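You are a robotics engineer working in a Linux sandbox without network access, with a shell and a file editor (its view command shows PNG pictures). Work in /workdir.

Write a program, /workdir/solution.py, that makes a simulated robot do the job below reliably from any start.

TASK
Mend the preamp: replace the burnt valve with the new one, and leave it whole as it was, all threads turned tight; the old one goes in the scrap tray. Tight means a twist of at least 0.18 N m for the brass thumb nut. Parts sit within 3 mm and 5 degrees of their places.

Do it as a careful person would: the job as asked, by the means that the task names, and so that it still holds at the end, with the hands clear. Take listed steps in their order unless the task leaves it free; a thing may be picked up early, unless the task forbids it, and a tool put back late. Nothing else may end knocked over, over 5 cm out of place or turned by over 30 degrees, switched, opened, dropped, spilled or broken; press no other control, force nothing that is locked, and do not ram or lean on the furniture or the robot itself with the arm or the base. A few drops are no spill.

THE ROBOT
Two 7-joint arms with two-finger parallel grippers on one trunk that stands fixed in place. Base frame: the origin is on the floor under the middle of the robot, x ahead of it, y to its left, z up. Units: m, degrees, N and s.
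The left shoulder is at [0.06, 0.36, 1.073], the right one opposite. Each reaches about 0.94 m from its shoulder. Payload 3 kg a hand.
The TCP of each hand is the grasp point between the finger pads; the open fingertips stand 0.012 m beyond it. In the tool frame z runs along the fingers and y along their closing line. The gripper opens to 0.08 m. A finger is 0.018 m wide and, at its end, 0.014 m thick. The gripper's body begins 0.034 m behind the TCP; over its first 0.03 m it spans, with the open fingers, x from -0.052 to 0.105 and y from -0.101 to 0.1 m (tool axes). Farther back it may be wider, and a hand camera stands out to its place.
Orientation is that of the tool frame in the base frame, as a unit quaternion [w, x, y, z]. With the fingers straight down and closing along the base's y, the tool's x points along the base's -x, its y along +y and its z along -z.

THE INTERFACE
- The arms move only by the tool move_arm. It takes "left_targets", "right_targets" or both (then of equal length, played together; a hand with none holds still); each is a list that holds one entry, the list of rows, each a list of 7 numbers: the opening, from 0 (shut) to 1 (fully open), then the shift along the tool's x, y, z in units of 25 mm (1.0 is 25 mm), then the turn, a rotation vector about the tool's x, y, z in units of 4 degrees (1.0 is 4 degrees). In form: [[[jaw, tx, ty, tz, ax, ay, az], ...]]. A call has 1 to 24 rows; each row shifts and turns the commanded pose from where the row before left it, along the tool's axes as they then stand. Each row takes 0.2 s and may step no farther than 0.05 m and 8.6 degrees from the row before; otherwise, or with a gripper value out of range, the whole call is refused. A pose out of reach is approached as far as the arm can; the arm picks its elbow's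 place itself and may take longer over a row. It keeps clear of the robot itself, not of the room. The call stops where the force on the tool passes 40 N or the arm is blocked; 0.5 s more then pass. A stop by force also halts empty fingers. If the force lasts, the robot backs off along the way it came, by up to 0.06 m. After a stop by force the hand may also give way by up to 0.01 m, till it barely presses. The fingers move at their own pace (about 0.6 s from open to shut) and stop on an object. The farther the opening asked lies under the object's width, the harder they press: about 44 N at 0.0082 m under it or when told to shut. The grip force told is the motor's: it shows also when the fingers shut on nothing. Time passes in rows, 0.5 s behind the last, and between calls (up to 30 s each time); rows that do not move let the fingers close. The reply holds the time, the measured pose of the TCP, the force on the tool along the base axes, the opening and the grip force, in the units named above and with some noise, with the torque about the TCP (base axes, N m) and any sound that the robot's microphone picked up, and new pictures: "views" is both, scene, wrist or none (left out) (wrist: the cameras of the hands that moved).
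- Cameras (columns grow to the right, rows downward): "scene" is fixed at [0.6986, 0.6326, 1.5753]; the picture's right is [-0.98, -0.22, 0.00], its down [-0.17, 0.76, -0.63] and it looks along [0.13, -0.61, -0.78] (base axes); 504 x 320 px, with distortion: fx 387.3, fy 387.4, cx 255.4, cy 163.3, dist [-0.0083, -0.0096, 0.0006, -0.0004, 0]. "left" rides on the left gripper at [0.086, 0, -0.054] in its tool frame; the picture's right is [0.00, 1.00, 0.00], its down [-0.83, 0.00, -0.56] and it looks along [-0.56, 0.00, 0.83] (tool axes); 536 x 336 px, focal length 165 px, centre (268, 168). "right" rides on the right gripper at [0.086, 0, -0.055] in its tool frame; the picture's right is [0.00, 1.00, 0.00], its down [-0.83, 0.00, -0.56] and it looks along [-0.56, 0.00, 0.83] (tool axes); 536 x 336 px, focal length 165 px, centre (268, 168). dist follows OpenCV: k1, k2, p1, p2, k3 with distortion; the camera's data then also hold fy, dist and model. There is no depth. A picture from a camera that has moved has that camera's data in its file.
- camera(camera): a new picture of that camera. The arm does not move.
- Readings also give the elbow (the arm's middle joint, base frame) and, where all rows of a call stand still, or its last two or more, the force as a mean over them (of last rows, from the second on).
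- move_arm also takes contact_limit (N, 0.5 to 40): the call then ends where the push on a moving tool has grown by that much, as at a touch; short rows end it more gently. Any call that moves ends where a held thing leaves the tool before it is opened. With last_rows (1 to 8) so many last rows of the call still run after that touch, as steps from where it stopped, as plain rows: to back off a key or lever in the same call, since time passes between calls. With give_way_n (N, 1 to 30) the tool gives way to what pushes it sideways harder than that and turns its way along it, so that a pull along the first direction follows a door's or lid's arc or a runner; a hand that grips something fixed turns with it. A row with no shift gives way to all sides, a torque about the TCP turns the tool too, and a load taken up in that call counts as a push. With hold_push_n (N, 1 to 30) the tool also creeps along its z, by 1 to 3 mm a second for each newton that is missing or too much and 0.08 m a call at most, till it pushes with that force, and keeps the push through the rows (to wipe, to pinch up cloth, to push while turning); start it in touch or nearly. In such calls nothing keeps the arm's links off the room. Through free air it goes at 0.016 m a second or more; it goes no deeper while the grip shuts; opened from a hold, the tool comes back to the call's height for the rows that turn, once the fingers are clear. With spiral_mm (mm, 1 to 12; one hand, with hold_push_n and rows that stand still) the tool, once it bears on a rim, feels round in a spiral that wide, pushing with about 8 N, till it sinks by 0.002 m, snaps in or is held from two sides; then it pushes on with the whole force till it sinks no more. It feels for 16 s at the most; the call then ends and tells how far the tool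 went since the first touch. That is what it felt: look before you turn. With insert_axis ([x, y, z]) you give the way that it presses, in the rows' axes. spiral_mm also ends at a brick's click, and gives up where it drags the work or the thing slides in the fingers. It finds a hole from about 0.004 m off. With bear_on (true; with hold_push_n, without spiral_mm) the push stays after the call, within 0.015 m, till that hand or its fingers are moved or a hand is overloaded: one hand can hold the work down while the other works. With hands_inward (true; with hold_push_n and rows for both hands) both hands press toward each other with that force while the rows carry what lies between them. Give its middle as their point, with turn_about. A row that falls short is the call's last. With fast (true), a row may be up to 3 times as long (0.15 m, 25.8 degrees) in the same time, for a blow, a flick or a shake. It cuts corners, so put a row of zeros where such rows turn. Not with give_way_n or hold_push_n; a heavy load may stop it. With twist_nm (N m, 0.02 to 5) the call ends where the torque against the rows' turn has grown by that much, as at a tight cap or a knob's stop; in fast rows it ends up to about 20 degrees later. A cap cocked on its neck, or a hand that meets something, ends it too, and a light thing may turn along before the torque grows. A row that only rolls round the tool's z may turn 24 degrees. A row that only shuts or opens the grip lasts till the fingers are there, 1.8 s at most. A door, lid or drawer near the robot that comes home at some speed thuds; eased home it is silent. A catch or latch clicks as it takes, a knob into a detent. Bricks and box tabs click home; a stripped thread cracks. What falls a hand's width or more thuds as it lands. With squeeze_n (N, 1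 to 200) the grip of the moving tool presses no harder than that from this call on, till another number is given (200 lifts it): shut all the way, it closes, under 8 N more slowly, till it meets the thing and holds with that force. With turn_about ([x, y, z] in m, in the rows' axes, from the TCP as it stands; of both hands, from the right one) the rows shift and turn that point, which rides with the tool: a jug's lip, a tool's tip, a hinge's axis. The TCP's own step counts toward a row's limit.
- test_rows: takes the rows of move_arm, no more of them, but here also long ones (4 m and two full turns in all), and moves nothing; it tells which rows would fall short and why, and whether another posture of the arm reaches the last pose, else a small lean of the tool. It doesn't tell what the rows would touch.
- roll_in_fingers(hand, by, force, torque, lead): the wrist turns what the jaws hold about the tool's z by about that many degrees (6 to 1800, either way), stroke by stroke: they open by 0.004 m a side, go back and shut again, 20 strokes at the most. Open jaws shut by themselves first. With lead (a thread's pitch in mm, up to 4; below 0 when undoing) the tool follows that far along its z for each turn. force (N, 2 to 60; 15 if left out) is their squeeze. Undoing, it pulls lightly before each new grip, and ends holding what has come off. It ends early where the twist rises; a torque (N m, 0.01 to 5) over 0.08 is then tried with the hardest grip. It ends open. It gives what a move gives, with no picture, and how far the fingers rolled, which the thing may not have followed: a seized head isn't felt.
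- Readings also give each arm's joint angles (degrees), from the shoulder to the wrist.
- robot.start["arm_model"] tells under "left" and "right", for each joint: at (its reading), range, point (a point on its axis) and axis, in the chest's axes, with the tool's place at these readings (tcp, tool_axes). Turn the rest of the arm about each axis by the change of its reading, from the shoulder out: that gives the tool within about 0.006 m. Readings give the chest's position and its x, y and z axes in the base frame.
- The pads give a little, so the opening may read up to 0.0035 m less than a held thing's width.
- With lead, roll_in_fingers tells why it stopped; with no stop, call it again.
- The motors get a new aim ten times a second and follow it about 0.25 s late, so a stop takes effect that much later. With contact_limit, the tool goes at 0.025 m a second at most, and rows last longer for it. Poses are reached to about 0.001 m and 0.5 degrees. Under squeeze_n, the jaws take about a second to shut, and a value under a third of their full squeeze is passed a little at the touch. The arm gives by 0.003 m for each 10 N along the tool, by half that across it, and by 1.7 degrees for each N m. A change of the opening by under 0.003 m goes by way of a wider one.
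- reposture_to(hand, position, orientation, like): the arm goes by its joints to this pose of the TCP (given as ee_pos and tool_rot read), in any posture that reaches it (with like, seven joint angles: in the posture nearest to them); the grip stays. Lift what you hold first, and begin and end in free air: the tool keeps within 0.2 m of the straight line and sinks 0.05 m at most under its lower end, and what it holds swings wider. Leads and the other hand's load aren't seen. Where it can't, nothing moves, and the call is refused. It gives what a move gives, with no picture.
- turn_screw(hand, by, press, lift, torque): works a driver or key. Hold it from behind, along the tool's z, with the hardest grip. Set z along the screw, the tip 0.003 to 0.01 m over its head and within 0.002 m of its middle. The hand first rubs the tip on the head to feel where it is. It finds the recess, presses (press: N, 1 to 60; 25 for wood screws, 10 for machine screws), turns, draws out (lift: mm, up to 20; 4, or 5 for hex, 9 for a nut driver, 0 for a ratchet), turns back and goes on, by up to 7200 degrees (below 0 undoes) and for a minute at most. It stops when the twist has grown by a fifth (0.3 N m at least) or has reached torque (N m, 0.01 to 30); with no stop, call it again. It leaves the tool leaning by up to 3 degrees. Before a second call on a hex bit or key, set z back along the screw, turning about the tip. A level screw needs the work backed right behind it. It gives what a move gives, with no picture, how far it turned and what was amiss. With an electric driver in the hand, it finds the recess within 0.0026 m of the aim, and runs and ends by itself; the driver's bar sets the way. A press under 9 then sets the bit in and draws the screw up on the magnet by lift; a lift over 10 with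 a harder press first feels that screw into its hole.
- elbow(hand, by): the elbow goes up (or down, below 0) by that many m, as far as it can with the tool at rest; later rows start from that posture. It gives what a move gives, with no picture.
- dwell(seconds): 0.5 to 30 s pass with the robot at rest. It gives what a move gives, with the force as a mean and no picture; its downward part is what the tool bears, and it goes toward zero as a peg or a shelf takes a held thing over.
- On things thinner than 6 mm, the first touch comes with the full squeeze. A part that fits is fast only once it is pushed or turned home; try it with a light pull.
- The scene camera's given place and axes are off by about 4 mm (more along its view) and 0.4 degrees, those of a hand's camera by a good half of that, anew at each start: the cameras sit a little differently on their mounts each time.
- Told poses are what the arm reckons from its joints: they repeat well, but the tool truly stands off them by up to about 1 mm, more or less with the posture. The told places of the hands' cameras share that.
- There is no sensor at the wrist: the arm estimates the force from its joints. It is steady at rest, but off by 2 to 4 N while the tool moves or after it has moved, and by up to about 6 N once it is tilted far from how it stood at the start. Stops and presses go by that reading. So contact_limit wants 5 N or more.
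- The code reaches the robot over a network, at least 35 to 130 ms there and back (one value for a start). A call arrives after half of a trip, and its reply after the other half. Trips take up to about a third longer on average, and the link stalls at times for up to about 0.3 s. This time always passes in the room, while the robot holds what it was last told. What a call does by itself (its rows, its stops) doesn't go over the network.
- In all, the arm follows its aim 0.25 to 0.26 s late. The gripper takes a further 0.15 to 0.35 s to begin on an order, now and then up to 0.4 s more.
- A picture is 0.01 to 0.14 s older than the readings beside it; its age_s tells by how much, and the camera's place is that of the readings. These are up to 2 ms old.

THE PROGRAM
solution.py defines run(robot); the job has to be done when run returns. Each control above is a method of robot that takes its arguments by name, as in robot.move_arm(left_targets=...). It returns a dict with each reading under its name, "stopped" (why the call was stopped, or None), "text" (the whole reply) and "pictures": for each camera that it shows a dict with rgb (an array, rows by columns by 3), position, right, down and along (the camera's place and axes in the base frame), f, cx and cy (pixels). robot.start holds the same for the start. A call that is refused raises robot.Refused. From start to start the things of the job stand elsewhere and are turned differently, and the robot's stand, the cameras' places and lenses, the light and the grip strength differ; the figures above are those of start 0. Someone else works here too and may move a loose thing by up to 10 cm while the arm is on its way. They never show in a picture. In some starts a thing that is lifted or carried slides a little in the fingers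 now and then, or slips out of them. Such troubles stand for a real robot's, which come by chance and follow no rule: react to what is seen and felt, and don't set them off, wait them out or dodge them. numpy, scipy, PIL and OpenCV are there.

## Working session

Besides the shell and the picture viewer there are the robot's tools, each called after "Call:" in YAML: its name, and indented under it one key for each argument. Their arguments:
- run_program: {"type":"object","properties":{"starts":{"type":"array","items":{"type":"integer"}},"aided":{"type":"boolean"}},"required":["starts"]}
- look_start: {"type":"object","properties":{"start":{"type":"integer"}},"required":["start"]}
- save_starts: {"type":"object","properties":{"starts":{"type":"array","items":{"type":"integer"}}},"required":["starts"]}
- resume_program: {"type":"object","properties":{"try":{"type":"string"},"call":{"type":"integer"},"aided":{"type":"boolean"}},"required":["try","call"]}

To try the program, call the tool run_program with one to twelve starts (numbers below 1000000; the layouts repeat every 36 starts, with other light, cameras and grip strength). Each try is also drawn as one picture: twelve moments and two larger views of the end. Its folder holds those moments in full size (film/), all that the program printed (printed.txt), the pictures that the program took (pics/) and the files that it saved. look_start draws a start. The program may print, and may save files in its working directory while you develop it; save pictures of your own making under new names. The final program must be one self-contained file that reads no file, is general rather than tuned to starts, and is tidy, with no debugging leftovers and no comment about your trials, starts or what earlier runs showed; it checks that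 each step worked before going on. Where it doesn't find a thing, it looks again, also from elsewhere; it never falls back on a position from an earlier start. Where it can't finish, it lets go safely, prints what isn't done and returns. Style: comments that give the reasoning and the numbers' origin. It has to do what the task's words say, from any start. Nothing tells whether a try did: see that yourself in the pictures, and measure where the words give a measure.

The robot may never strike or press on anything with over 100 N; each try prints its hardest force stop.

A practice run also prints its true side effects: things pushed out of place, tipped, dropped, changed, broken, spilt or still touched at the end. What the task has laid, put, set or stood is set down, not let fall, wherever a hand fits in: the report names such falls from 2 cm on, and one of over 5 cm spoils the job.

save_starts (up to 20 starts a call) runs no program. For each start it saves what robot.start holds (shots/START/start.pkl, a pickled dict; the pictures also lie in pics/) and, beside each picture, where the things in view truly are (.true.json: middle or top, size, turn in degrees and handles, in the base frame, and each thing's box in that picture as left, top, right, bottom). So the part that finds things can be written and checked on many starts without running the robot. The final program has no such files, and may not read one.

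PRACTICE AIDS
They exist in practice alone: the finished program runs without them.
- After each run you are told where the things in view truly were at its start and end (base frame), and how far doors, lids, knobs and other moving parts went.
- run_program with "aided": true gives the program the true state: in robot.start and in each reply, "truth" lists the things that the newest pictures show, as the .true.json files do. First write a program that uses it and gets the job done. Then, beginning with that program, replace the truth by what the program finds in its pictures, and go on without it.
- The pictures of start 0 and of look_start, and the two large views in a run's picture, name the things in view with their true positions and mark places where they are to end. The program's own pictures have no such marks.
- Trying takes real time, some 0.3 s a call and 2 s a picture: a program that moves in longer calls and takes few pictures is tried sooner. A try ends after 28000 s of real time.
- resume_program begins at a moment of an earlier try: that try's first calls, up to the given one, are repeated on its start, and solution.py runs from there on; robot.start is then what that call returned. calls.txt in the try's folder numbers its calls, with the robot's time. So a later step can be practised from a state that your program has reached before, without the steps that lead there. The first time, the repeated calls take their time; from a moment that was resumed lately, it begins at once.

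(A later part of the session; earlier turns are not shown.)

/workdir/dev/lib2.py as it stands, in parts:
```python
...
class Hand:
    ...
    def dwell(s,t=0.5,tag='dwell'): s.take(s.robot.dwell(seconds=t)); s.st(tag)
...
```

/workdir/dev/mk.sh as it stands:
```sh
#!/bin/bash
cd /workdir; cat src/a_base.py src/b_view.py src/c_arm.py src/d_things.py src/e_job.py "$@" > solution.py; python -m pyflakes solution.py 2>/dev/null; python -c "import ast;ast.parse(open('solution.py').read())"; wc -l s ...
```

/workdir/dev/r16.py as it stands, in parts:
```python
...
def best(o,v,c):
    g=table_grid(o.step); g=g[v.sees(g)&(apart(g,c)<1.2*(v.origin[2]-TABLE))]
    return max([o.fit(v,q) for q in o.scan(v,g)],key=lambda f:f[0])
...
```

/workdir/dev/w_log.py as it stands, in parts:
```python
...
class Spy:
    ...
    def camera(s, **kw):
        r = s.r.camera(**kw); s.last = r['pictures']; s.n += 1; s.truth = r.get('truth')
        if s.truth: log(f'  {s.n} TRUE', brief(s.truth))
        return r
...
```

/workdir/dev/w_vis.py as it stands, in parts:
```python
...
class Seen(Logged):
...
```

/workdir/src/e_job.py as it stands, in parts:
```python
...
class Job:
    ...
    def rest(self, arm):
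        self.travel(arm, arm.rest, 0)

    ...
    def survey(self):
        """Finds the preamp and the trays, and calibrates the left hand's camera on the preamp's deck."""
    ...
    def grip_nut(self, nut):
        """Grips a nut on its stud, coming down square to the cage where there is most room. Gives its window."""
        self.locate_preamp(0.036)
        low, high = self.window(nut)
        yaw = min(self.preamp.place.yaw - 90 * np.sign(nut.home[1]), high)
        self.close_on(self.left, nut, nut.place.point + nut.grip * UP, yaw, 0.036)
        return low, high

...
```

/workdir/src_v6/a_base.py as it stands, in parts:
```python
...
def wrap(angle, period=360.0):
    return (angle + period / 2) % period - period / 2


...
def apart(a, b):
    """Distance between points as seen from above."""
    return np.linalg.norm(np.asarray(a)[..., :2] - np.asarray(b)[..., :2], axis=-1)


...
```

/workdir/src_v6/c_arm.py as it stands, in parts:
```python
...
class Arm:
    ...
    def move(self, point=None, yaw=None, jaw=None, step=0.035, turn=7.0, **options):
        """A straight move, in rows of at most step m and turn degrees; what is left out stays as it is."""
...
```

Call:
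run_program:
  starts: [200,201,202,203,204,205,206,207,208,209,210,211]

```text
start 200: the program ran to its end; ended at 1125 s after 465 calls; force stops 0; side effects: none; picture: runs/051_start200/film.png
truly, at the start (base frame, m): preamp middle [0.81, 0.09, 0.777], turned -77.0 degrees; valve cage middle [0.772, 0.102, 0.811], turned -77.0 degrees; new valve middle [0.82, 0.355, 0.75], turned -92.0 degrees; valve shield can middle [0.772, 0.102, 0.807], turned -77.0 degrees; brass thumb nut middle [0.758, 0.166, 0.787], turned -77.0 degrees; brass thumb nut middle [0.787, 0.038, 0.787], turned -77.0 degrees; scrap tray top [0.795, -0.18, 0.724], turned -80.0 degrees
truly, at the end (base frame, m): preamp middle [0.808, 0.089, 0.777], turned -77.0 degrees; valve cage middle [0.771, 0.102, 0.811], turned -77.0 degrees; valve shield can middle [0.77, 0.101, 0.807], turned -77.0 degrees; brass thumb nut middle [0.755, 0.165, 0.787], turned -70.0 degrees; brass thumb nut middle [0.785, 0.037, 0.787], turned -22.0 degrees; burnt valve middle [0.794, -0.179, 0.749], turned -90.0 degrees; scrap tray top [0.795, -0.18, 0.724], turned -80.0 degrees; spare valve tray middle [0.82, 0.355, 0.729], turned -92.0 degrees; preamp gain knob middle [0.726, 0.078, 0.747], turned to 47.0 degrees (shut 0.0, open 300.0)
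truly, parts that move: preamp level knob turns from 0 (shut) to 300 (open) degrees: 83 at the start, 83 to 83 on the way, 83 at the end; preamp bass knob turns from 0 (shut) to 300 (open) degrees: 65 at the start, 65 to 65 on the way, 65 at the end; preamp gain knob turns from 0 (shut) to 300 (open) degrees: 47 at the start, 47 to 47 on the way, 47 at the end
The preamp is mended.

start 201: the program ran to its end; ended at 1081 s after 434 calls; force stops 0; side effects: none; picture: runs/051_start201/film.png
truly, at the start (base frame, m): preamp middle [0.796, 0.105, 0.777], turned -98.0 degrees; valve cage middle [0.765, 0.13, 0.811], turned -98.0 degrees; new valve middle [0.795, 0.334, 0.75], turned -109.0 degrees; valve shield can middle [0.765, 0.13, 0.807], turned -98.0 degrees; brass thumb nut middle [0.774, 0.195, 0.787], turned -98.0 degrees; brass thumb nut middle [0.756, 0.065, 0.787], turned -98.0 degrees; scrap tray top [0.825, -0.169, 0.724], turned -74.0 degrees; preamp level knob middle [0.703, 0.035, 0.747], turned to 83.0 degrees (shut 0.0, open 300.0); spare valve tray middle [0.795, 0.334, 0.729], turned -109.0 degrees; preamp bass knob middle [0.709, 0.08, 0.747], turned to 65.0 degrees (shut 0.0, open 300.0); preamp gain knob middle [0.716, 0.124, 0.747], turned to 47.0 degrees (shut 0.0, open 300.0); scrap tray middle [0.825, -0.169, 0.734], turned -74.0 degrees
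truly, at the end (base frame, m): preamp middle [0.797, 0.105, 0.777], turned -98.0 degrees; valve cage middle [0.767, 0.129, 0.811], turned -98.0 degrees; valve shield can middle [0.766, 0.13, 0.807], turned -97.0 degrees; brass thumb nut middle [0.776, 0.195, 0.787], turned -90.0 degrees; brass thumb nut middle [0.756, 0.064, 0.787], turned -86.0 degrees; burnt valve middle [0.826, -0.168, 0.749], turned -90.0 degrees; scrap tray top [0.825, -0.169, 0.724], turned -74.0 degrees; spare valve tray middle [0.795, 0.334, 0.729], turned -109.0 degrees; preamp gain knob middle [0.716, 0.124, 0.747], turned to 47.0 degrees (shut 0.0, open 300.0); preamp bass knob middle [0.71, 0.08, 0.747], turned to 65.0 degrees (shut 0.0, open 300.0)
truly, parts that move: preamp level knob turns from 0 (shut) to 300 (open) degrees: 83 at the start, 83 to 83 on the way, 83 at the end; preamp bass knob turns from 0 (shut) to 300 (open) degrees: 65 at the start, 65 to 65 on the way, 65 at the end; preamp gain knob turns from 0 (shut) to 300 (open) degrees: 47 at the start, 47 to 47 on the way, 47 at the end
The preamp is mended.

start 202: the program ran to its end; ended at 1066 s after 438 calls; force stops 0; side effects: none; picture: runs/051_start202/film.png
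truly, at the start (base frame, m): preamp middle [0.815, 0.098, 0.777], turned -111.0 degrees; valve cage middle [0.79, 0.129, 0.811], turned -111.0 degrees; new valve middle [0.798, 0.331, 0.75], turned -90.0 degrees; valve shield can middle [0.79, 0.129, 0.807], turned -111.0 degrees; brass thumb nut middle [0.814, 0.191, 0.787], turned -111.0 degrees; brass thumb nut middle [0.767, 0.068, 0.787], turned -111.0 degrees; scrap tray top [0.818, -0.168, 0.724], turned -81.0 degrees; preamp level knob middle [0.709, 0.05, 0.747], turned to 83.0 degrees (shut 0.0, open 300.0); preamp gain knob middle [0.741, 0.135, 0.747], turned to 47.0 degrees (shut 0.0, open 300.0); preamp bass knob middle [0.725, 0.093, 0.747], turned to 65.0 degrees (shut 0.0, open 300.0); scrap tray middle [0.818, -0.168, 0.734], turned -81.0 degrees; spare valve tray middle [0.798, 0.331, 0.729], turned -90.0 degrees
truly, at the end (base frame, m): preamp middle [0.816, 0.098, 0.777], turned -111.0 degrees; valve cage middle [0.792, 0.129, 0.811], turned -111.0 degrees; valve shield can middle [0.792, 0.129, 0.807], turned -112.0 degrees; brass thumb nut middle [0.815, 0.191, 0.787], turned -103.0 degrees; brass thumb nut middle [0.768, 0.067, 0.787], turned -115.0 degrees; burnt valve middle [0.817, -0.166, 0.749], turned -90.0 degrees; scrap tray top [0.818, -0.168, 0.724], turned -81.0 degrees; spare valve tray middle [0.798, 0.331, 0.729], turned -90.0 degrees; preamp gain knob middle [0.742, 0.134, 0.747], turned to 47.0 degrees (shut 0.0, open 300.0); preamp bass knob middle [0.726, 0.092, 0.747], turned to 65.0 degrees (shut 0.0, open 300.0)
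truly, parts that move: preamp level knob turns from 0 (shut) to 300 (open) degrees: 83 at the start, 83 to 83 on the way, 83 at the end; preamp gain knob turns from 0 (shut) to 300 (open) degrees: 47 at the start, 47 to 47 on the way, 47 at the end; preamp bass knob turns from 0 (shut) to 300 (open) degrees: 65 at the start, 65 to 65 on the way, 65 at the end
The preamp is mended.

start 203: the program ran to its end; ended at 1070 s after 451 calls; force stops 0; side effects: none; picture: runs/051_start203/film.png
truly, at the start (base frame, m): preamp middle [0.811, 0.096, 0.777], turned -92.0 degrees; valve cage middle [0.778, 0.117, 0.811], turned -92.0 degrees; new valve middle [0.8, 0.365, 0.75], turned -59.0 degrees; valve shield can middle [0.778, 0.117, 0.807], turned -92.0 degrees; brass thumb nut middle [0.781, 0.183, 0.787], turned -92.0 degrees; brass thumb nut middle [0.775, 0.051, 0.787], turned -92.0 degrees; scrap tray top [0.805, -0.15, 0.724], turned -84.0 degrees; scrap tray middle [0.805, -0.15, 0.734], turned -84.0 degrees; preamp level knob middle [0.726, 0.017, 0.747], turned to 83.0 degrees (shut 0.0, open 300.0); preamp bass knob middle [0.727, 0.062, 0.747], turned to 65.0 degrees (shut 0.0, open 300.0); preamp gain knob middle [0.729, 0.107, 0.747], turned to 47.0 degrees (shut 0.0, open 300.0); spare valve tray middle [0.8, 0.365, 0.729], turned -59.0 degrees
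truly, at the end (base frame, m): preamp middle [0.811, 0.096, 0.777], turned -92.0 degrees; valve cage middle [0.778, 0.117, 0.811], turned -93.0 degrees; valve shield can middle [0.778, 0.117, 0.807], turned -92.0 degrees; brass thumb nut middle [0.781, 0.183, 0.787], turned -90.0 degrees; brass thumb nut middle [0.775, 0.051, 0.787], turned -105.0 degrees; burnt valve middle [0.807, -0.149, 0.749], turned -90.0 degrees; scrap tray top [0.805, -0.15, 0.724], turned -84.0 degrees; spare valve tray middle [0.8, 0.365, 0.729], turned -59.0 degrees; preamp gain knob middle [0.729, 0.107, 0.747], turned to 47.0 degrees (shut 0.0, open 300.0)
truly, parts that move: preamp level knob turns from 0 (shut) to 300 (open) degrees: 83 at the start, 83 to 83 on the way, 83 at the end; preamp bass knob turns from 0 (shut) to 300 (open) degrees: 65 at the start, 65 to 65 on the way, 65 at the end; preamp gain knob turns from 0 (shut) to 300 (open) degrees: 47 at the start, 47 to 47 on the way, 47 at the end
The preamp is mended.

start 204: the program ran to its end; ended at 1066 s after 446 calls; force stops 0; side effects: none; picture: runs/051_start204/film.png
truly, at the start (base frame, m): preamp middle [0.796, 0.108, 0.777], turned -101.0 degrees; valve cage middle [0.766, 0.134, 0.811], turned -101.0 degrees; new valve middle [0.812, 0.348, 0.75], turned -84.0 degrees; valve shield can middle [0.766, 0.134, 0.807], turned -101.0 degrees; brass thumb nut middle [0.778, 0.198, 0.787], turned -101.0 degrees; brass thumb nut middle [0.754, 0.069, 0.787], turned -101.0 degrees; scrap tray top [0.821, -0.177, 0.724], turned -93.0 degrees; preamp gain knob middle [0.717, 0.13, 0.747], turned to 47.0 degrees (shut 0.0, open 300.0); preamp bass knob middle [0.708, 0.086, 0.747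], turned to 65.0 degrees (shut 0.0, open 300.0); spare valve tray middle [0.812, 0.348, 0.729], turned -84.0 degrees
truly, at the end (base frame, m): preamp middle [0.798, 0.107, 0.777], turned -100.0 degrees; valve cage middle [0.767, 0.132, 0.811], turned -100.0 degrees; valve shield can middle [0.768, 0.132, 0.807], turned -99.0 degrees; brass thumb nut middle [0.779, 0.197, 0.787], turned -94.0 degrees; brass thumb nut middle [0.756, 0.067, 0.787], turned -90.0 degrees; burnt valve middle [0.82, -0.178, 0.749], turned -90.0 degrees; scrap tray top [0.821, -0.177, 0.724], turned -93.0 degrees; spare valve tray middle [0.812, 0.348, 0.729], turned -84.0 degrees; preamp gain knob middle [0.718, 0.129, 0.747], turned to 47.0 degrees (shut 0.0, open 300.0); preamp bass knob middle [0.71, 0.084, 0.747], turned to 65.0 degrees (shut 0.0, open 300.0)
truly, parts that move: preamp gain knob turns from 0 (shut) to 300 (open) degrees: 47 at the start, 47 to 47 on the way, 47 at the end; preamp bass knob turns from 0 (shut) to 300 (open) degrees: 65 at the start, 65 to 65 on the way, 65 at the end; preamp level knob turns from 0 (shut) to 300 (open) degrees: 83 at the start, 83 to 83 on the way, 83 at the end
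The preamp is mended.

start 205: the program ran to its end; ended at 1101 s after 454 calls; force stops 0; side effects: none; picture: runs/051_start205/film.png
truly, at the start (base frame, m): preamp middle [0.799, 0.111, 0.777], turned -77.0 degrees; valve cage middle [0.761, 0.123, 0.811], turned -77.0 degrees; new valve middle [0.813, 0.363, 0.75], turned -84.0 degrees; valve shield can middle [0.761, 0.123, 0.807], turned -77.0 degrees; brass thumb nut middle [0.746, 0.187, 0.787], turned -77.0 degrees; brass thumb nut middle [0.776, 0.059, 0.787], turned -77.0 degrees; scrap tray top [0.799, -0.178, 0.724], turned -122.0 degrees
truly, at the end (base frame, m): preamp middle [0.799, 0.111, 0.777], turned -77.0 degrees; valve cage middle [0.762, 0.124, 0.811], turned -77.0 degrees; valve shield can middle [0.761, 0.123, 0.807], turned -77.0 degrees; brass thumb nut middle [0.747, 0.187, 0.787], turned -70.0 degrees; brass thumb nut middle [0.776, 0.059, 0.787], turned 8.0 degrees; burnt valve middle [0.799, -0.18, 0.749], turned -105.0 degrees; scrap tray top [0.799, -0.178, 0.724], turned -122.0 degrees; spare valve tray middle [0.813, 0.363, 0.729], turned -84.0 degrees; preamp gain knob middle [0.717, 0.1, 0.747], turned to 47.0 degrees (shut 0.0, open 300.0)
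truly, parts that move: preamp level knob turns from 0 (shut) to 300 (open) degrees: 83 at the start, 83 to 83 on the way, 83 at the end; preamp bass knob turns from 0 (shut) to 300 (open) degrees: 65 at the start, 65 to 65 on the way, 65 at the end; preamp gain knob turns from 0 (shut) to 300 (open) degrees: 47 at the start, 47 to 47 on the way, 47 at the end
The preamp is mended.

start 206: the program ran to its end; ended at 1067 s after 438 calls; force stops 0; side effects: none; picture: runs/051_start206/film.png
truly, at the start (base frame, m): preamp middle [0.782, 0.084, 0.777], turned -92.0 degrees; valve cage middle [0.748, 0.105, 0.811], turned -92.0 degrees; new valve middle [0.807, 0.343, 0.75], turned -88.0 degrees; valve shield can middle [0.748, 0.105, 0.807], turned -92.0 degrees; brass thumb nut middle [0.751, 0.171, 0.787], turned -92.0 degrees; brass thumb nut middle [0.746, 0.039, 0.787], turned -92.0 degrees; scrap tray top [0.795, -0.188, 0.724], turned -70.0 degrees; preamp level knob middle [0.696, 0.005, 0.747], turned to 83.0 degrees (shut 0.0, open 300.0); preamp bass knob middle [0.698, 0.05, 0.747], turned to 65.0 degrees (shut 0.0, open 300.0); scrap tray middle [0.795, -0.188, 0.734], turned -70.0 degrees; preamp gain knob middle [0.7, 0.095, 0.747], turned to 47.0 degrees (shut 0.0, open 300.0)
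truly, at the end (base frame, m): preamp middle [0.782, 0.083, 0.777], turned -92.0 degrees; valve cage middle [0.748, 0.104, 0.811], turned -92.0 degrees; valve shield can middle [0.749, 0.104, 0.807], turned -92.0 degrees; brass thumb nut middle [0.751, 0.17, 0.787], turned -88.0 degrees; brass thumb nut middle [0.747, 0.038, 0.787], turned -104.0 degrees; burnt valve middle [0.796, -0.185, 0.749], turned -90.0 degrees; scrap tray top [0.795, -0.188, 0.724], turned -70.0 degrees; spare valve tray middle [0.807, 0.343, 0.729], turned -88.0 degrees; preamp gain knob middle [0.7, 0.093, 0.747], turned to 47.0 degrees (shut 0.0, open 300.0)
truly, parts that move: preamp level knob turns from 0 (shut) to 300 (open) degrees: 83 at the start, 83 to 83 on the way, 83 at the end; preamp bass knob turns from 0 (shut) to 300 (open) degrees: 65 at the start, 65 to 65 on the way, 65 at the end; preamp gain knob turns from 0 (shut) to 300 (open) degrees: 47 at the start, 47 to 47 on the way, 47 at the end
The preamp is mended.

start 207: the program ran to its end; ended at 1066 s after 450 calls; force stops 0; side effects: none; picture: runs/051_start207/film.png
truly, at the start (base frame, m): preamp middle [0.788, 0.08, 0.777], turned -83.0 degrees; valve cage middle [0.751, 0.095, 0.811], turned -83.0 degrees; new valve middle [0.804, 0.312, 0.75], turned -120.0 degrees; valve shield can middle [0.751, 0.095, 0.807], turned -83.0 degrees; brass thumb nut middle [0.744, 0.161, 0.787], turned -83.0 degrees; brass thumb nut middle [0.759, 0.03, 0.787], turned -83.0 degrees; scrap tray top [0.817, -0.143, 0.724], turned -89.0 degrees; preamp level knob middle [0.716, -0.012, 0.747], turned to 83.0 degrees (shut 0.0, open 300.0); preamp bass knob middle [0.71, 0.032, 0.747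], turned to 65.0 degrees (shut 0.0, open 300.0)
truly, at the end (base frame, m): preamp middle [0.79, 0.08, 0.777], turned -83.0 degrees; valve cage middle [0.754, 0.096, 0.811], turned -83.0 degrees; valve shield can middle [0.754, 0.095, 0.807], turned -83.0 degrees; brass thumb nut middle [0.746, 0.161, 0.787], turned -79.0 degrees; brass thumb nut middle [0.762, 0.03, 0.787], turned -88.0 degrees; burnt valve middle [0.818, -0.146, 0.749], turned -61.0 degrees; scrap tray top [0.817, -0.143, 0.724], turned -89.0 degrees; spare valve tray middle [0.804, 0.312, 0.729], turned -120.0 degrees; preamp gain knob middle [0.707, 0.077, 0.747], turned to 47.0 degrees (shut 0.0, open 300.0)
truly, parts that move: preamp level knob turns from 0 (shut) to 300 (open) degrees: 83 at the start, 83 to 83 on the way, 83 at the end; preamp bass knob turns from 0 (shut) to 300 (open) degrees: 65 at the start, 65 to 65 on the way, 65 at the end; preamp gain knob turns from 0 (shut) to 300 (open) degrees: 47 at the start, 47 to 47 on the way, 47 at the end
The preamp is mended.

start 208: the program ran to its end; ended at 1065 s after 431 calls; force stops 0; side effects: none; picture: runs/051_start208/film.png
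truly, at the start (base frame, m): preamp middle [0.788, 0.096, 0.777], turned -102.0 degrees; valve cage middle [0.759, 0.123, 0.811], turned -102.0 degrees; new valve middle [0.827, 0.322, 0.75], turned -116.0 degrees; valve shield can middle [0.759, 0.123, 0.807], turned -102.0 degrees; brass thumb nut middle [0.772, 0.187, 0.787], turned -102.0 degrees; brass thumb nut middle [0.745, 0.058, 0.787], turned -102.0 degrees; scrap tray top [0.799, -0.157, 0.724], turned -95.0 degrees; scrap tray middle [0.799, -0.157, 0.734], turned -95.0 degrees; preamp gain knob middle [0.709, 0.12, 0.747], turned to 47.0 degrees (shut 0.0, open 300.0); preamp level knob middle [0.691, 0.032, 0.747], turned to 83.0 degrees (shut 0.0, open 300.0); preamp bass knob middle [0.7, 0.076, 0.747], turned to 65.0 degrees (shut 0.0, open 300.0); spare valve tray middle [0.827, 0.322, 0.729], turned -116.0 degrees
truly, at the end (base frame, m): preamp middle [0.79, 0.095, 0.777], turned -102.0 degrees; valve cage middle [0.76, 0.121, 0.811], turned -102.0 degrees; valve shield can middle [0.761, 0.122, 0.807], turned -102.0 degrees; brass thumb nut middle [0.774, 0.186, 0.787], turned -94.0 degrees; brass thumb nut middle [0.747, 0.057, 0.787], turned -90.0 degrees; burnt valve middle [0.801, -0.157, 0.749], turned -90.0 degrees; scrap tray top [0.799, -0.157, 0.724], turned -95.0 degrees; spare valve tray middle [0.827, 0.322, 0.729], turned -116.0 degrees; preamp gain knob middle [0.711, 0.119, 0.747], turned to 47.0 degrees (shut 0.0, open 300.0); preamp bass knob middle [0.702, 0.075, 0.747], turned to 65.0 degrees (shut 0.0, open 300.0)
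truly, parts that move: preamp gain knob turns from 0 (shut) to 300 (open) degrees: 47 at the start, 47 to 47 on the way, 47 at the end; preamp level knob turns from 0 (shut) to 300 (open) degrees: 83 at the start, 83 to 83 on the way, 83 at the end; preamp bass knob turns from 0 (shut) to 300 (open) degrees: 65 at the start, 65 to 65 on the way, 65 at the end
The preamp is mended.

start 209: the program ran to its end; ended at 1263 s after 522 calls; force stops 0; side effects: none; picture: runs/051_start209/film.png
truly, at the start (base frame, m): preamp middle [0.8, 0.09, 0.777], turned -105.0 degrees; valve cage middle [0.772, 0.118, 0.811], turned -105.0 degrees; new valve middle [0.799, 0.326, 0.75], turned -78.0 degrees; valve shield can middle [0.772, 0.118, 0.807], turned -105.0 degrees; brass thumb nut middle [0.789, 0.182, 0.787], turned -105.0 degrees; brass thumb nut middle [0.755, 0.054, 0.787], turned -105.0 degrees; scrap tray top [0.809, -0.154, 0.724], turned -99.0 degrees; preamp level knob middle [0.699, 0.032, 0.747], turned to 83.0 degrees (shut 0.0, open 300.0); preamp bass knob middle [0.71, 0.075, 0.747], turned to 65.0 degrees (shut 0.0, open 300.0); scrap tray middle [0.809, -0.154, 0.734], turned -99.0 degrees
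truly, at the end (base frame, m): preamp middle [0.802, 0.089, 0.777], turned -105.0 degrees; valve cage middle [0.775, 0.118, 0.811], turned -105.0 degrees; valve shield can middle [0.774, 0.117, 0.807], turned -105.0 degrees; brass thumb nut middle [0.791, 0.181, 0.787], turned -101.0 degrees; brass thumb nut middle [0.757, 0.054, 0.787], turned -161.0 degrees; burnt valve middle [0.808, -0.157, 0.749], turned -90.0 degrees; scrap tray top [0.809, -0.154, 0.724], turned -99.0 degrees; spare valve tray middle [0.799, 0.326, 0.729], turned -78.0 degrees; preamp gain knob middle [0.724, 0.118, 0.747], turned to 47.0 degrees (shut 0.0, open 300.0); preamp bass knob middle [0.713, 0.074, 0.747], turned to 65.0 degrees (shut 0.0, open 300.0)
truly, parts that move: preamp level knob turns from 0 (shut) to 300 (open) degrees: 83 at the start, 83 to 83 on the way, 83 at the end; preamp bass knob turns from 0 (shut) to 300 (open) degrees: 65 at the start, 65 to 65 on the way, 65 at the end; preamp gain knob turns from 0 (shut) to 300 (open) degrees: 47 at the start, 47 to 47 on the way, 47 at the end
Setback: the right thumb nut slipped out of the fingers.
The preamp is mended.

start 210: the program ran to its end; ended at 1069 s after 446 calls; force stops 0; side effects: none; picture: runs/051_start210/film.png
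truly, at the start (base frame, m): preamp middle [0.799, 0.099, 0.777], turned -86.0 degrees; valve cage middle [0.763, 0.116, 0.811], turned -86.0 degrees; new valve middle [0.792, 0.325, 0.75], turned -105.0 degrees; valve shield can middle [0.763, 0.116, 0.807], turned -86.0 degrees; brass thumb nut middle [0.758, 0.182, 0.787], turned -86.0 degrees; brass thumb nut middle [0.769, 0.05, 0.787], turned -86.0 degrees; scrap tray top [0.797, -0.176, 0.724], turned -91.0 degrees; scrap tray middle [0.797, -0.176, 0.734], turned -91.0 degrees; preamp level knob middle [0.723, 0.01, 0.747], turned to 83.0 degrees (shut 0.0, open 300.0); preamp bass knob middle [0.72, 0.055, 0.747], turned to 65.0 degrees (shut 0.0, open 300.0); preamp gain knob middle [0.716, 0.1, 0.747], turned to 47.0 degrees (shut 0.0, open 300.0); spare valve tray middle [0.792, 0.325, 0.729], turned -105.0 degrees
truly, at the end (base frame, m): preamp middle [0.799, 0.099, 0.777], turned -86.0 degrees; valve cage middle [0.763, 0.118, 0.811], turned -86.0 degrees; valve shield can middle [0.764, 0.117, 0.807], turned -86.0 degrees; brass thumb nut middle [0.759, 0.183, 0.787], turned -92.0 degrees; brass thumb nut middle [0.768, 0.051, 0.787], turned -86.0 degrees; burnt valve middle [0.8, -0.177, 0.749], turned -90.0 degrees; scrap tray top [0.797, -0.176, 0.724], turned -91.0 degrees; spare valve tray middle [0.792, 0.326, 0.729], turned -105.0 degrees; preamp gain knob middle [0.716, 0.101, 0.747], turned to 47.0 degrees (shut 0.0, open 300.0)
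truly, parts that move: preamp level knob turns from 0 (shut) to 300 (open) degrees: 83 at the start, 83 to 83 on the way, 83 at the end; preamp bass knob turns from 0 (shut) to 300 (open) degrees: 65 at the start, 65 to 65 on the way, 65 at the end; preamp gain knob turns from 0 (shut) to 300 (open) degrees: 47 at the start, 47 to 47 on the way, 47 at the end
The preamp is mended.

start 211: the program ran to its end; ended at 1141 s after 483 calls; force stops 0; side effects: none; picture: runs/051_start211/film.png
truly, at the start (base frame, m): preamp middle [0.785, 0.089, 0.777], turned -93.0 degrees; valve cage middle [0.753, 0.111, 0.811], turned -93.0 degrees; new valve middle [0.799, 0.333, 0.75], turned -92.0 degrees; valve shield can middle [0.753, 0.111, 0.807], turned -93.0 degrees; brass thumb nut middle [0.756, 0.177, 0.787], turned -93.0 degrees; brass thumb nut middle [0.749, 0.045, 0.787], turned -93.0 degrees; scrap tray top [0.797, -0.148, 0.724], turned -75.0 degrees; preamp level knob middle [0.699, 0.012, 0.747], turned to 83.0 degrees (shut 0.0, open 300.0); scrap tray middle [0.797, -0.148, 0.734], turned -75.0 degrees; preamp bass knob middle [0.701, 0.056, 0.747], turned to 65.0 degrees (shut 0.0, open 300.0)
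truly, at the end (base frame, m): preamp middle [0.785, 0.09, 0.777], turned -94.0 degrees; valve cage middle [0.753, 0.112, 0.811], turned -94.0 degrees; valve shield can middle [0.753, 0.112, 0.807], turned -93.0 degrees; brass thumb nut middle [0.757, 0.178, 0.787], turned -91.0 degrees; brass thumb nut middle [0.749, 0.046, 0.787], turned -90.0 degrees; burnt valve middle [0.8, -0.148, 0.749], turned -90.0 degrees; scrap tray top [0.797, -0.148, 0.724], turned -75.0 degrees; spare valve tray middle [0.799, 0.333, 0.729], turned -92.0 degrees; preamp gain knob middle [0.704, 0.102, 0.747], turned to 47.0 degrees (shut 0.0, open 300.0)
truly, parts that move: preamp level knob turns from 0 (shut) to 300 (open) degrees: 83 at the start, 83 to 83 on the way, 83 at the end; preamp bass knob turns from 0 (shut) to 300 (open) degrees: 65 at the start, 65 to 65 on the way, 65 at the end; preamp gain knob turns from 0 (shut) to 300 (open) degrees: 47 at the start, 47 to 47 on the way, 47 at the end
The preamp is mended.
```

```bash
cd /workdir; cp solution.py sol_run051.py; ls dev; grep -l squeeze dev/*.py; grep -il crack runs/*/log.txt runs/*/calls.txt runs/*/printed.txt 2>/dev/null | head; ls runs/051_start200; tail -22 runs/051_start200/calls.txt | cut -c1-250; cat dev/w_log.py; cat dev/x12.py
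```

```text
cal1.py
cal2.py
cal3.py
cal4.py
cal5.py
crop.py
e1.py
e10.py
e11.py
e12.py
e13.py
e14.py
e15.py
e16.py
e17.py
e18.py
e2.py
e3.py
e4.py
e5.py
e6.py
e7.py
e8.py
e9.py
ed.py
fake.py
g2.py
g3.py
g4.py
geo.py
k1.py
k2.py
k3.py
k4.py
kin.py
lg.sh
lib.py
lib2.py
mk.sh
mont.py
pp.sh
r1.py
r10.py
r11.py
r12.py
r13.py
r14.py
r15.py
r16.py
r17.py
r18.py
r19.py
r2.py
r20.py
r21.py
r22.py
r23.py
r24.py
r3.py
r4.py
r5.py
r6.py
r7.py
r8.py
r9.py
sh1.py
slides.py
sum.py
vis.py
vt.py
w_log.py
w_truth.py
w_vis.py
x1.py
x10.py
x11.py
x12.py
x2.py
x3.py
x4.py
x5.py
x6.py
x7.py
x8.py
x9.py
x_adopt.py
dev/e10.py
dev/e11.py
dev/e17.py
dev/e4.py
dev/e5.py
dev/e8.py
dev/e9.py
dev/x6.py
calls.txt
film
film.png
pics
printed.txt
solution.py
444 1046.3 s move_arm
445 1055.2 s move_arm
446 1063.8 s move_arm
447 1072.5 s move_arm
448 1081.1 s move_arm
449 1089.8 s move_arm
450 1095.9 s move_arm
451 1099.0 s move_arm
452 1100.2 s move_arm
453 1101.4 s move_arm
454 1102.6 s move_arm
455 1105.7 s move_arm
456 1106.9 s move_arm
457 1108.1 s move_arm
458 1109.4 s move_arm
459 1112.4 s move_arm
460 1113.6 s move_arm
461 1114.9 s move_arm
462 1116.1 s move_arm
463 1118.8 s move_arm
464 1121.0 s move_arm
465 1124.7 s move_arm


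import pickle
np.set_printoptions(suppress=True, linewidth=200, precision=4)
LOG = open('log.txt', 'w')
def log(*a): print(*a, file=LOG, flush=True)
def brief(truth, names=None):
    return ' '.join(f"{t['name'].split()[-2][:5]}{t['name'].split()[-1][:5]}{t.get('centre', t.get('top'))}y{t.get('yaw')}t{t.get('tilt')}".replace(', ', ',') if ' ' in t['name'] else f"{t['name']}{t['centre']}y{t['yaw']}t{t['tilt']}".replace(', ', ',') for t in truth if 'knob' not in t['name'] and 'plug' not in t['name'] and (not names or t['name'] in names))
class Spy:
    def __init__(s, robot): s.r, s.start, s.Refused, s.n, s.t, s.truth = robot, robot.start, robot.Refused, 0, 0, None
    def move_arm(s, **kw):
        r = s.r.move_arm(**kw); s.n += 1; s.t = r['t']; k = 'left_' if 'left_targets' in kw else 'right_'
        w, x, y, z = r[k + 'tool_rot']; R = Rotation.from_quat([x, y, z, w]).as_matrix()
        log(f"  {s.n} t{r['t']:.0f} {k[0]} n{len(kw[k + 'targets'][0])}", {a: b for a, b in kw.items() if 'targets' not in a} or '', np.array(r[k + 'ee_pos']), f"y{wrap(bearing(R[:, 1]) - 90):.1f} g{r[k + 'finger_gap']}/{r[k + 'gripper_force']:.0f} F{r[k + 'force']} Tz{r[k + 'torque'][2]}", (r['stopped'] or '')[:110], r.get('heard') or '', 'd' + str(np.round((np.array(r[k + 'ee_pos']) - getattr(s.job, k[:-1]).aim) * 1000, 1)))
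        return r
    def camera(s, **kw):
        r = s.r.camera(**kw); s.last = r['pictures']; s.n += 1; s.truth = r.get('truth')
        if s.truth: log(f'  {s.n} TRUE', brief(s.truth))
        return r
    def __getattr__(s, name):
        def call(**kw):
            s.n += 1; r = getattr(s.r, name)(**kw); log(f'  {s.n} {name}', kw, r.get('stopped')); return r
        return call
def true_place(thing, truth):
    found = [t for t in truth or [] if t['name'] == thing.name]
    if not found: return None
    t = min(found, key=lambda t: apart(t.get('centre', t.get('top')), thing.place.point)) if thing.place else found[0]
    c, yaw = np.array(t.get('centre', t.get('top'))), t['yaw'] + 90
    if thing.name == 'preamp': return Place(at_height(c - spin(yaw) @ [0.033, -0.02, 0], DECK), wrap(yaw))
    if thing.period and thing.place: yaw = thing.place.yaw + wrap(yaw - thing.place.yaw, thing.period)
    elif thing.place: yaw = thing.place.yaw
    return Place(at_height(c, TABLE), wrap(yaw))
SHOTS = []
class Logged(Job):
    def __init__(s, robot):
        s.spy = Spy(robot); s.spy.job = s; super().__init__(s.spy)
        for n in s.nuts: n.name = 'brass thumb nut'
    def attempt(s, action):
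        def logged():
            try: action()
            except Exception as e:
                import traceback; log('== SETBACK', s.spy.n, e); print('n', s.spy.n, end=' ')
                if not isinstance(e, Setback): traceback.print_exc(); print(traceback.format_exc())
                raise
        log('==', [n for n, _ in s.steps()[:1]], s.spy.n, s.spy.t); return super().attempt(logged)
    def keep(s, arm, thing, view):
        with open('shots.pkl', 'ab') as f:
            pickle.dump(dict(n=s.spy.n, picture=view.picture, last_row=view.last_row, mount=arm.mount_error, name=thing.name, truth=s.spy.truth, side=arm.side, held=arm.held and arm.held.name, tcp=arm.position, axes=arm.axes, jaw=arm.gap,
                             prior=thing.place and (thing.place.point, thing.place.yaw)), f)


def run(robot):
    job = Seen(robot); a = job.left
    a.move(jaw=.05); a.move(jaw=.05); hand, yaw = a.position.copy(), a.yaw; a.move(at_height(a.aim, .92))
    job.survey()
    job.burnt.sit(job.scrap_tray, (0, 0, .004)); job.new.sit(job.preamp, job.new.home)
    l, r = job.nuts; l.stand(Place((.62, .301, TABLE)))
    if apart(hand, job.preamp.place.to_base(r.home)) < .012:
        r.stand(None); job.travel(a, hand, yaw); a.dropped = r
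    else: r.stand(Place((.725, .026, TABLE), 150, 50))
    job.do(); job.spy.camera(camera='scene'); print('t', job.spy.t, 'calls', job.spy.n, 'cpu', np.round(CPU))
```

View /workdir/runs/051_start209/film.png

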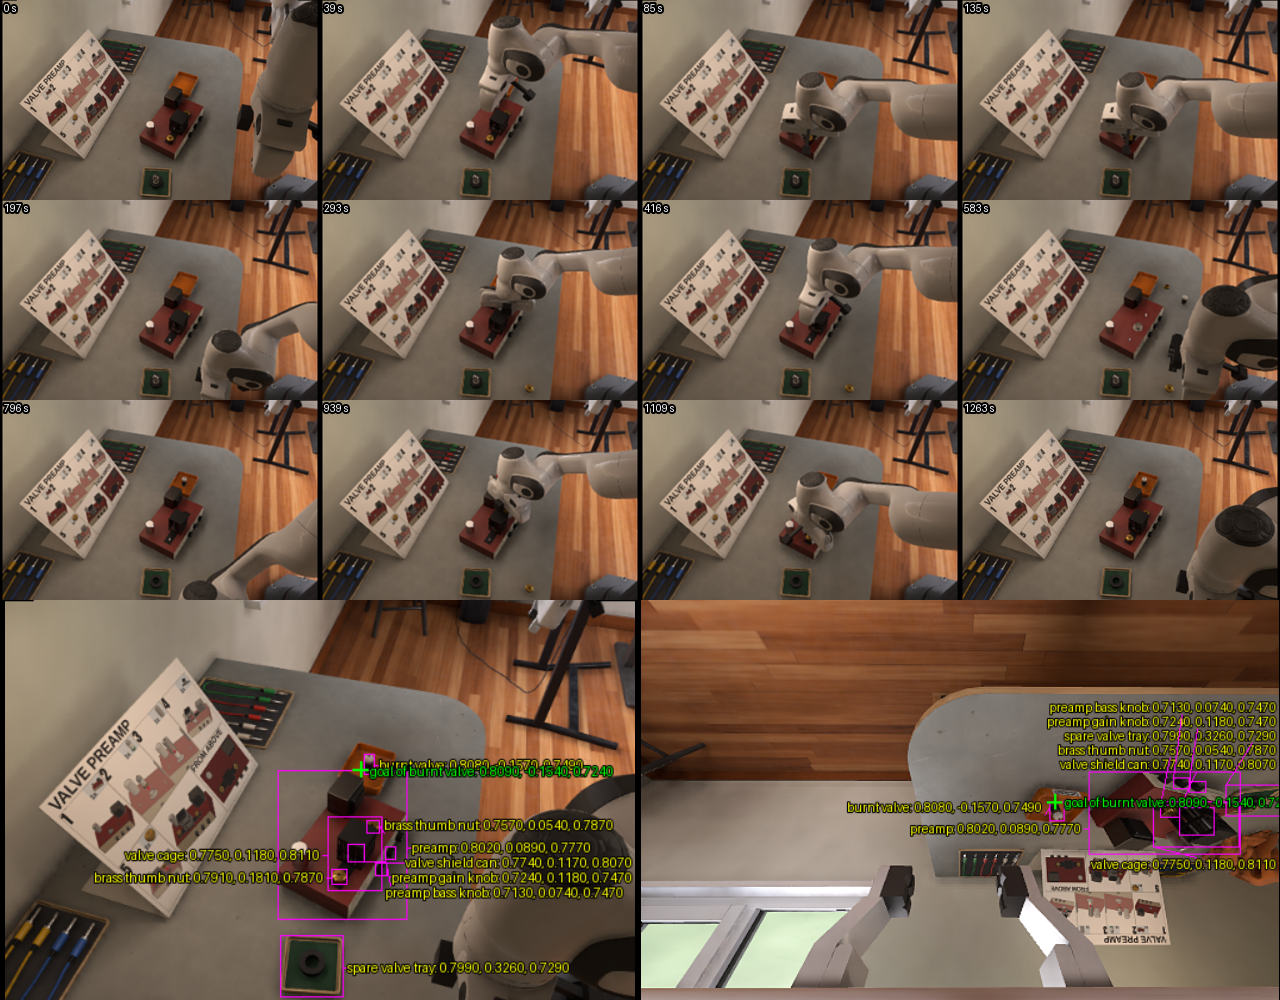

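```bash
cd /workdir; cat dev/x6.py; echo ------; cat dev/e17.py; echo -----; cat dev/w_vis.py; grep -n "Tz" runs/050_start139/log.txt | tail -22 | cut -c1-170
```

```text
def run(robot):
    job = Seen(robot); a = job.left; job.survey()
    def ny():
        job.spy.camera(camera='scene'); t = min([t for t in job.spy.truth if 'nut' in t['name']], key=lambda t: apart(t['centre'], a.position)); return t['yaw']
    def st():
        r = robot.dwell(seconds=0.6); a.read(r); return r
    def hy(): return bearing(a.axes[:, 1]) - 90
    def probe(mid, sign):
        a.move(yaw=mid + sign * 26); f0 = np.array(st()['left_force']); o = []
        for al in np.arange(28, 46, 1.5):
            a.move(yaw=mid + sign * al); r = st(); d = np.array(r['left_force']) - f0
            o.append(f'{al}:{np.linalg.norm(d[:2]):.1f}/{wrap(hy() - a.yaw):.1f}')
            if np.linalg.norm(d[:2]) > 7: break
        a.move(yaw=mid + sign * 20); print('probe', sign, *o)
    nut = job.nuts[1]
    low, high = job.grip_nut(nut); a.move(jaw=.036); mid = low + 30
    probe(mid, -1)
    for y in (100, 105, 109, 111, 113, 115, 117):
        a.move(yaw=y); r = st(); print(y, round(hy(), 1), r['left_joint angles'], r['left_elbow'], np.round((a.position - a.aim) * 1000, 1))
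    a.move(yaw=100)
    nut = job.nuts[0]
    low, high = job.grip_nut(nut); a.move(jaw=.036); mid = low + 30
    probe(mid, -1); probe(mid, 1)
    a.move(yaw=mid - 20); a.move(jaw=0); a.move(yaw=high); print('loosened', ny())
    for sq in (6, 10, 14, 18, 24, 30, 200):
        o = []
        for k in range(2):
            a.move(jaw=.031); a.move(yaw=high); a.move(jaw=0, squeeze_n=sq); r = st(); a.move(yaw=low, turn=3); a.move(jaw=.031); o.append(ny())
        print('squeeze', sq, r['left_gripper_force'], o)
    a.move(jaw=.036); a.move(a.aim + .1 * UP)
------
def sp(H,c,z0,o,name,push=5,mm=5):
    p=c+np.array([o[0],o[1],0])/1000
    H.go(p+z0*UP,tag=''); H.go(p+(z0-0.02)*UP,step=0.002,contact_limit=5,tag=''); z=H.p[2]; t=H.r['t']
    r=H.play([(0,H.ap,H.aR)]*2,hold_push_n=push,spiral_mm=mm)
    print(o,'touch',z,'->',H.p,'dt',round(r['t']-t,1),r['stopped'],r.get('heard'),r.get('the left tool went since the first touch')); H.tr(name,'preamp')
    H.go([H.p[0],H.p[1],z0],step=0.003,tag='')
def run(robot):
    H=Hand(robot,'left'); H.st=lambda *a,**k:0
    n=np.array([0.815,0.333,0]); H.go(n+0.754*UP); H.grip(0,squeeze_n=200); H.go(n+0.87*UP)
    c=np.array([0.7785,0.132,0]); R0=leanR(-7)
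    H.go(c+0.87*UP,R0)
    for o in ((0,3),(3,0),(0,0)): sp(H,c,0.825,o,'new valve',12)
    H.go(c+0.80*UP,step=0.002,contact_limit=14); print(H.p,H.r.get('heard')); H.grip(0.04); H.go(c+0.9*UP); H.tr('new valve','preamp')
    s=np.array([0.72,0.47,0]); H.go(s+0.9*UP,leanR(0),jaw=0.06); H.go(s+0.749*UP); H.grip(0); H.go(s+0.89*UP); H.go(c+0.89*UP,R0); H.go(c+0.865*UP);  H.go(c+0.825*UP,step=0.004,contact_limit=5); 
    for o in ((0,2.5),(2.5,0),(0,0)): sp(H,c,0.825,o,'can',6)
    H.go(c+0.80*UP,step=0.002,contact_limit=8); print(H.p,H.r.get('heard')); H.grip(0.06); H.go(c+0.92*UP); H.tr('can','new valve','preamp')
    s=np.array([0.663,0.129,0]); H.go(s+0.92*UP,leanR(1),jaw=0.08); H.go(s+0.764*UP); H.grip(0); H.go(s+0.91*UP); H.go(c+0.91*UP,R0); H.go(c+0.84*UP,step=0.01)
    for o in ((0,3),(3,0),(-2,-2)): sp(H,c,0.84,o,'cage',6)
    H.go(c+0.84*UP,leanR(-8.5)); sp(H,c,0.84,(1,1),'cage',6)
-----
CPU = [0, 0]
class Seen(Logged):
    def find(s, thing, view, centre, reach, in_passing=False):
        import time; t0 = time.process_time()
        place = super().find(thing, view, centre, reach, in_passing); wanted = not in_passing; CPU[wanted] += time.process_time() - t0
        true = true_place(thing, s.spy.truth)
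        if thing.name == 'stud' and (P := true_place(s.preamp, s.spy.truth)): true = Place(P.to_base((0, np.sign(P.to_local(thing.place.point)[1]) * STUD, 0)))
        if wanted or place and apart(place.point, thing.place.point) > .02:
            if wanted or place: s.keep(s.left if view.picture is s.spy.last.get('left') else s.right, thing, view)
            e = f'err{np.round((place.point - true.point)[:2] * 1000, 1)} dy{wrap(place.yaw - true.yaw, thing.period or 1):.1f}' if place and true else ''
            log(f'  {s.spy.n} SEE' if wanted else f'  {s.spy.n} glance', thing.name, place and (place.point, round(place.yaw, 1), place.tilt, float(round(max(o.fit(view, place)[0] for o in thing.outlines if place.tilt in (None, o.tilt)), 2))), e, f'cpu{time.process_time() - t0:.1f}')
        if place and thing.place and apart(place.point, thing.place.point) > .02: print(f'MOVED {thing.name} {thing.place.point} -> {place.point} n{s.spy.n} wanted={wanted} true {true and true.point}')
        return place
    def recover(s):
        d = [(a, a.dropped) for a in (s.left, s.right) if a.dropped]
        for a, part in d:
            s.spy.camera(camera='scene'); print('DROP', part.name, 'n', s.spy.n, 'hand', a.position, brief(s.spy.truth or [], [part.name]))
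        Job.recover(s)
def run(robot):
    job = Seen(robot)
    try: job.do()
    finally: job.spy.camera(camera='scene'); print('t', job.spy.t, 'calls', job.spy.n, 'cpu', np.round(CPU))
476:  438 t1030 l n21  [0.7579 0.1747 0.8035] y-115.5 g0.023/39 F[-5.7, 0.5, 1.7] Tz0.05   d[-1.2  0.4  0.5]
477:  439 t1039 l n21  [0.7577 0.1743 0.8031] y-115.7 g0.023/39 F[-5.5, 1.1, 2.1] Tz-0.03   d[-1.4 -0.   0.1]
478:  440 t1048 l n21  [0.7576 0.1743 0.8035] y-115.4 g0.023/39 F[-5.6, 0.1, 3.0] Tz0.09   d[-1.5 -0.   0.5]
479:  441 t1057 l n21  [0.7577 0.1746 0.8024] y-115.5 g0.023/39 F[-5.8, 0.4, -1.2] Tz0.17   d[-1.4  0.3 -0.6]
480:  442 t1065 l n21  [0.7575 0.1742 0.8025] y-115.5 g0.023/39 F[-6.6, 0.8, 0.5] Tz0.05   d[-1.6 -0.1 -0.5]
481:  443 t1074 l n21  [0.7574 0.174  0.8029] y-115.3 g0.023/39 F[-10.6, 0.2, 3.2] Tz0.16   d[-1.7 -0.3 -0.1]
482:  444 t1081 l n14  [0.7575 0.1748 0.8029] y-114.5 g0.0238/39 F[-5.5, 1.5, 1.7] Tz0.56   d[-1.6  0.5 -0.1]
483:  445 t1084 l n4  [0.7586 0.1749 0.8034] y-70.0 g0.0238/39 F[-4.5, -0.7, 1.5] Tz-0.06   d[-0.5  0.6  0.4]
484:  446 t1085 l n3  [0.7584 0.1737 0.8033] y-84.9 g0.0245/39 F[-1.7, -1.8, 0.0] Tz0.35   d[-0.7 -0.6  0.3]
485:  447 t1086 l n3  [0.7579 0.1737 0.8033] y-100.4 g0.0238/39 F[-6.7, -1.5, -0.2] Tz-0.01   d[-1.2 -0.6  0.3]
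486:  448 t1087 l n3  [0.7576 0.1751 0.8034] y-114.2 g0.0235/39 F[-7.8, 0.5, 0.4] Tz0.44   d[-1.5  0.8  0.4]
487:  449 t1090 l n4  [0.7587 0.1742 0.8035] y-70.0 g0.0238/39 F[-4.8, -0.8, 2.8] Tz0.09   d[-0.4 -0.1  0.5]
488:  450 t1092 l n3  [0.7585 0.1734 0.803 ] y-84.7 g0.0248/39 F[-1.8, -4.4, 0.6] Tz0.36   d[-0.6 -0.9  0. ]
489:  451 t1093 l n3  [0.7578 0.1738 0.8033] y-100.3 g0.024/39 F[-5.9, -2.4, 1.5] Tz0.16   d[-1.3 -0.5  0.3]
490:  452 t1094 l n3  [0.7579 0.1751 0.8029] y-113.9 g0.0235/39 F[-8.0, -0.4, 2.6] Tz0.57   d[-1.2  0.8 -0.1]
491:  453 t1097 l n4  [0.7586 0.1742 0.8028] y-70.0 g0.0235/39 F[-4.8, -0.9, 1.8] Tz0.14   d[-0.5 -0.1 -0.2]
492:  454 t1098 l n3  [0.7582 0.1736 0.8029] y-84.8 g0.0248/39 F[-4.9, -2.4, 0.8] Tz0.27   d[-0.9 -0.7 -0.1]
493:  455 t1100 l n3  [0.7577 0.1738 0.8027] y-100.6 g0.024/38 F[-4.7, -2.0, 1.7] Tz-0.01   d[-1.4 -0.5 -0.3]
494:  456 t1101 l n3  [0.7574 0.1747 0.8027] y-114.1 g0.0235/39 F[-10.3, 1.7, 2.8] Tz0.45   d[-1.7  0.4 -0.3]
495:  457 t1102 l n1  [0.7575 0.1747 0.8027] y-114.4 g0.0365/0 F[-0.3, -0.4, 0.7] Tz-0.03   d[-1.6  0.4 -0.3]
497:  458 t1105 l n8  [0.7592 0.1748 0.9997] y-115.4 g0.0365/0 F[0.0, -1.4, -0.8] Tz0.08   d[ 0.1  0.5 -0.3]
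498:  459 t1109 l n17  [0.5796 0.4205 0.9995] y0.2 g0.0365/0 F[0.1, -1.9, 0.2] Tz0.13   d[-0.4  0.5 -0.5]
```

```bash
cd /workdir; cat > dev/x13.py <<'E'


def run(robot):
    """Measures the twist at which each nut turns on, and the one at which it comes loose."""
    job = Seen(robot); a = job.left; job.survey()
    def true_yaw():
        job.spy.camera(camera='scene'); T = job.spy.truth
        n = min([t for t in T if 'nut' in t['name']], key=lambda t: apart(t['centre'], a.position))
        p = [t for t in T if t['name'] == 'preamp'][0]
        return wrap(n['yaw'] - p['yaw']) if apart(n['centre'], a.position) < .01 else float('nan')
    def twist():
        return robot.dwell(seconds=3)['left_torque'][2]
    for nut in job.nuts:
        low, high = job.grip_nut(nut); y0 = true_yaw(); start = a.yaw
        a.move(jaw=.036); best = []
        for y in np.arange(low, high, 7.5):   # find the flats
            a.move(yaw=y); a.move(jaw=0); best.append((a.gap, y)); a.move(jaw=.031)
        flat = min(best)[1]; flat = max(flat, low + 14) if flat + 45 > high else flat + 45
        a.move(yaw=flat); t0 = twist(); a.move(jaw=0); o = []
        for d in (0, 2, 4, 6, 9):
            a.move(yaw=flat - d); o.append(f'{-d}:{twist() - t0:+.2f}Nm/{wrap(true_yaw() - y0):+.0f}deg')
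        print('tighter', *o); a.move(jaw=.031); a.move(yaw=min(best)[1]); t0 = twist(); a.move(jaw=0); o = []; b = a.yaw
        for d in (0, 1, 2, 3, 5, 8, 12, 18):
            a.move(yaw=min(b + d, 110)); o.append(f'{d}:{twist() - t0:+.2f}Nm/{wrap(true_yaw() - y0):+.0f}deg')
        print('looser ', *o); a.move(jaw=.036)
    job.rest(a)
E
dev/mk.sh dev/w_log.py dev/w_vis.py dev/x13.py; tail -qn1 runs/051_start20{0,3,9}/calls.txt
```

```text
1333 solution.py
465 1124.7 s move_arm
451 1070.3 s move_arm
522 1263.1 s move_arm
```

Call:
resume_program:
  try: "051_start200"
  call: 465
  aided: true

```text
start 200: the program ran to its end; ended at 1390 s after 174 calls; force stops 0; side effects: none; picture: runs/052_start200/film.png
truly, at the start (base frame, m): preamp middle [0.81, 0.09, 0.777], turned -77.0 degrees; valve cage middle [0.772, 0.102, 0.811], turned -77.0 degrees; new valve middle [0.82, 0.355, 0.75], turned -92.0 degrees; valve shield can middle [0.772, 0.102, 0.807], turned -77.0 degrees; brass thumb nut middle [0.758, 0.166, 0.787], turned -77.0 degrees; brass thumb nut middle [0.787, 0.038, 0.787], turned -77.0 degrees; scrap tray top [0.795, -0.18, 0.724], turned -80.0 degrees
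truly, at the end (base frame, m): preamp middle [0.807, 0.089, 0.777], turned -77.0 degrees; valve cage middle [0.77, 0.102, 0.811], turned -77.0 degrees; valve shield can middle [0.77, 0.101, 0.807], turned -77.0 degrees; brass thumb nut middle [0.755, 0.165, 0.787], turned -53.0 degrees; brass thumb nut middle [0.785, 0.037, 0.787], turned -4.0 degrees; burnt valve middle [0.794, -0.179, 0.749], turned -90.0 degrees; scrap tray top [0.795, -0.18, 0.724], turned -80.0 degrees; spare valve tray middle [0.82, 0.355, 0.729], turned -92.0 degrees; preamp gain knob middle [0.725, 0.078, 0.747], turned to 47.0 degrees (shut 0.0, open 300.0)
truly, parts that move: preamp level knob turns from 0 (shut) to 300 (open) degrees: 83 at the start, 83 to 83 on the way, 83 at the end; preamp bass knob turns from 0 (shut) to 300 (open) degrees: 65 at the start, 65 to 65 on the way, 65 at the end; preamp gain knob turns from 0 (shut) to 300 (open) degrees: 47 at the start, 47 to 47 on the way, 47 at the end
tighter 0:-0.07Nm/+1deg -2:-0.11Nm/+2deg -4:-0.06Nm/+2deg -6:-0.01Nm/+2deg -9:+0.17Nm/+1deg
looser  0:+0.06Nm/+1deg 1:-0.11Nm/+1deg 2:-0.07Nm/+2deg 3:-0.12Nm/+2deg 5:-0.20Nm/+3deg 8:-0.20Nm/+6deg 12:-0.22Nm/+10deg 18:-0.13Nm/+17deg
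tighter 0:-0.22Nm/+1deg -2:-0.15Nm/+1deg -4:+0.11Nm/+1deg -6:+0.11Nm/+0deg -9:+0.05Nm/-1deg
looser  0:-0.06Nm/+0deg 1:-0.11Nm/+1deg 2:-0.05Nm/+2deg 3:-0.05Nm/+4deg 5:-0.03Nm/+6deg 8:-0.13Nm/+9deg 12:-0.11Nm/+14deg 18:+0.11Nm/+18deg
```

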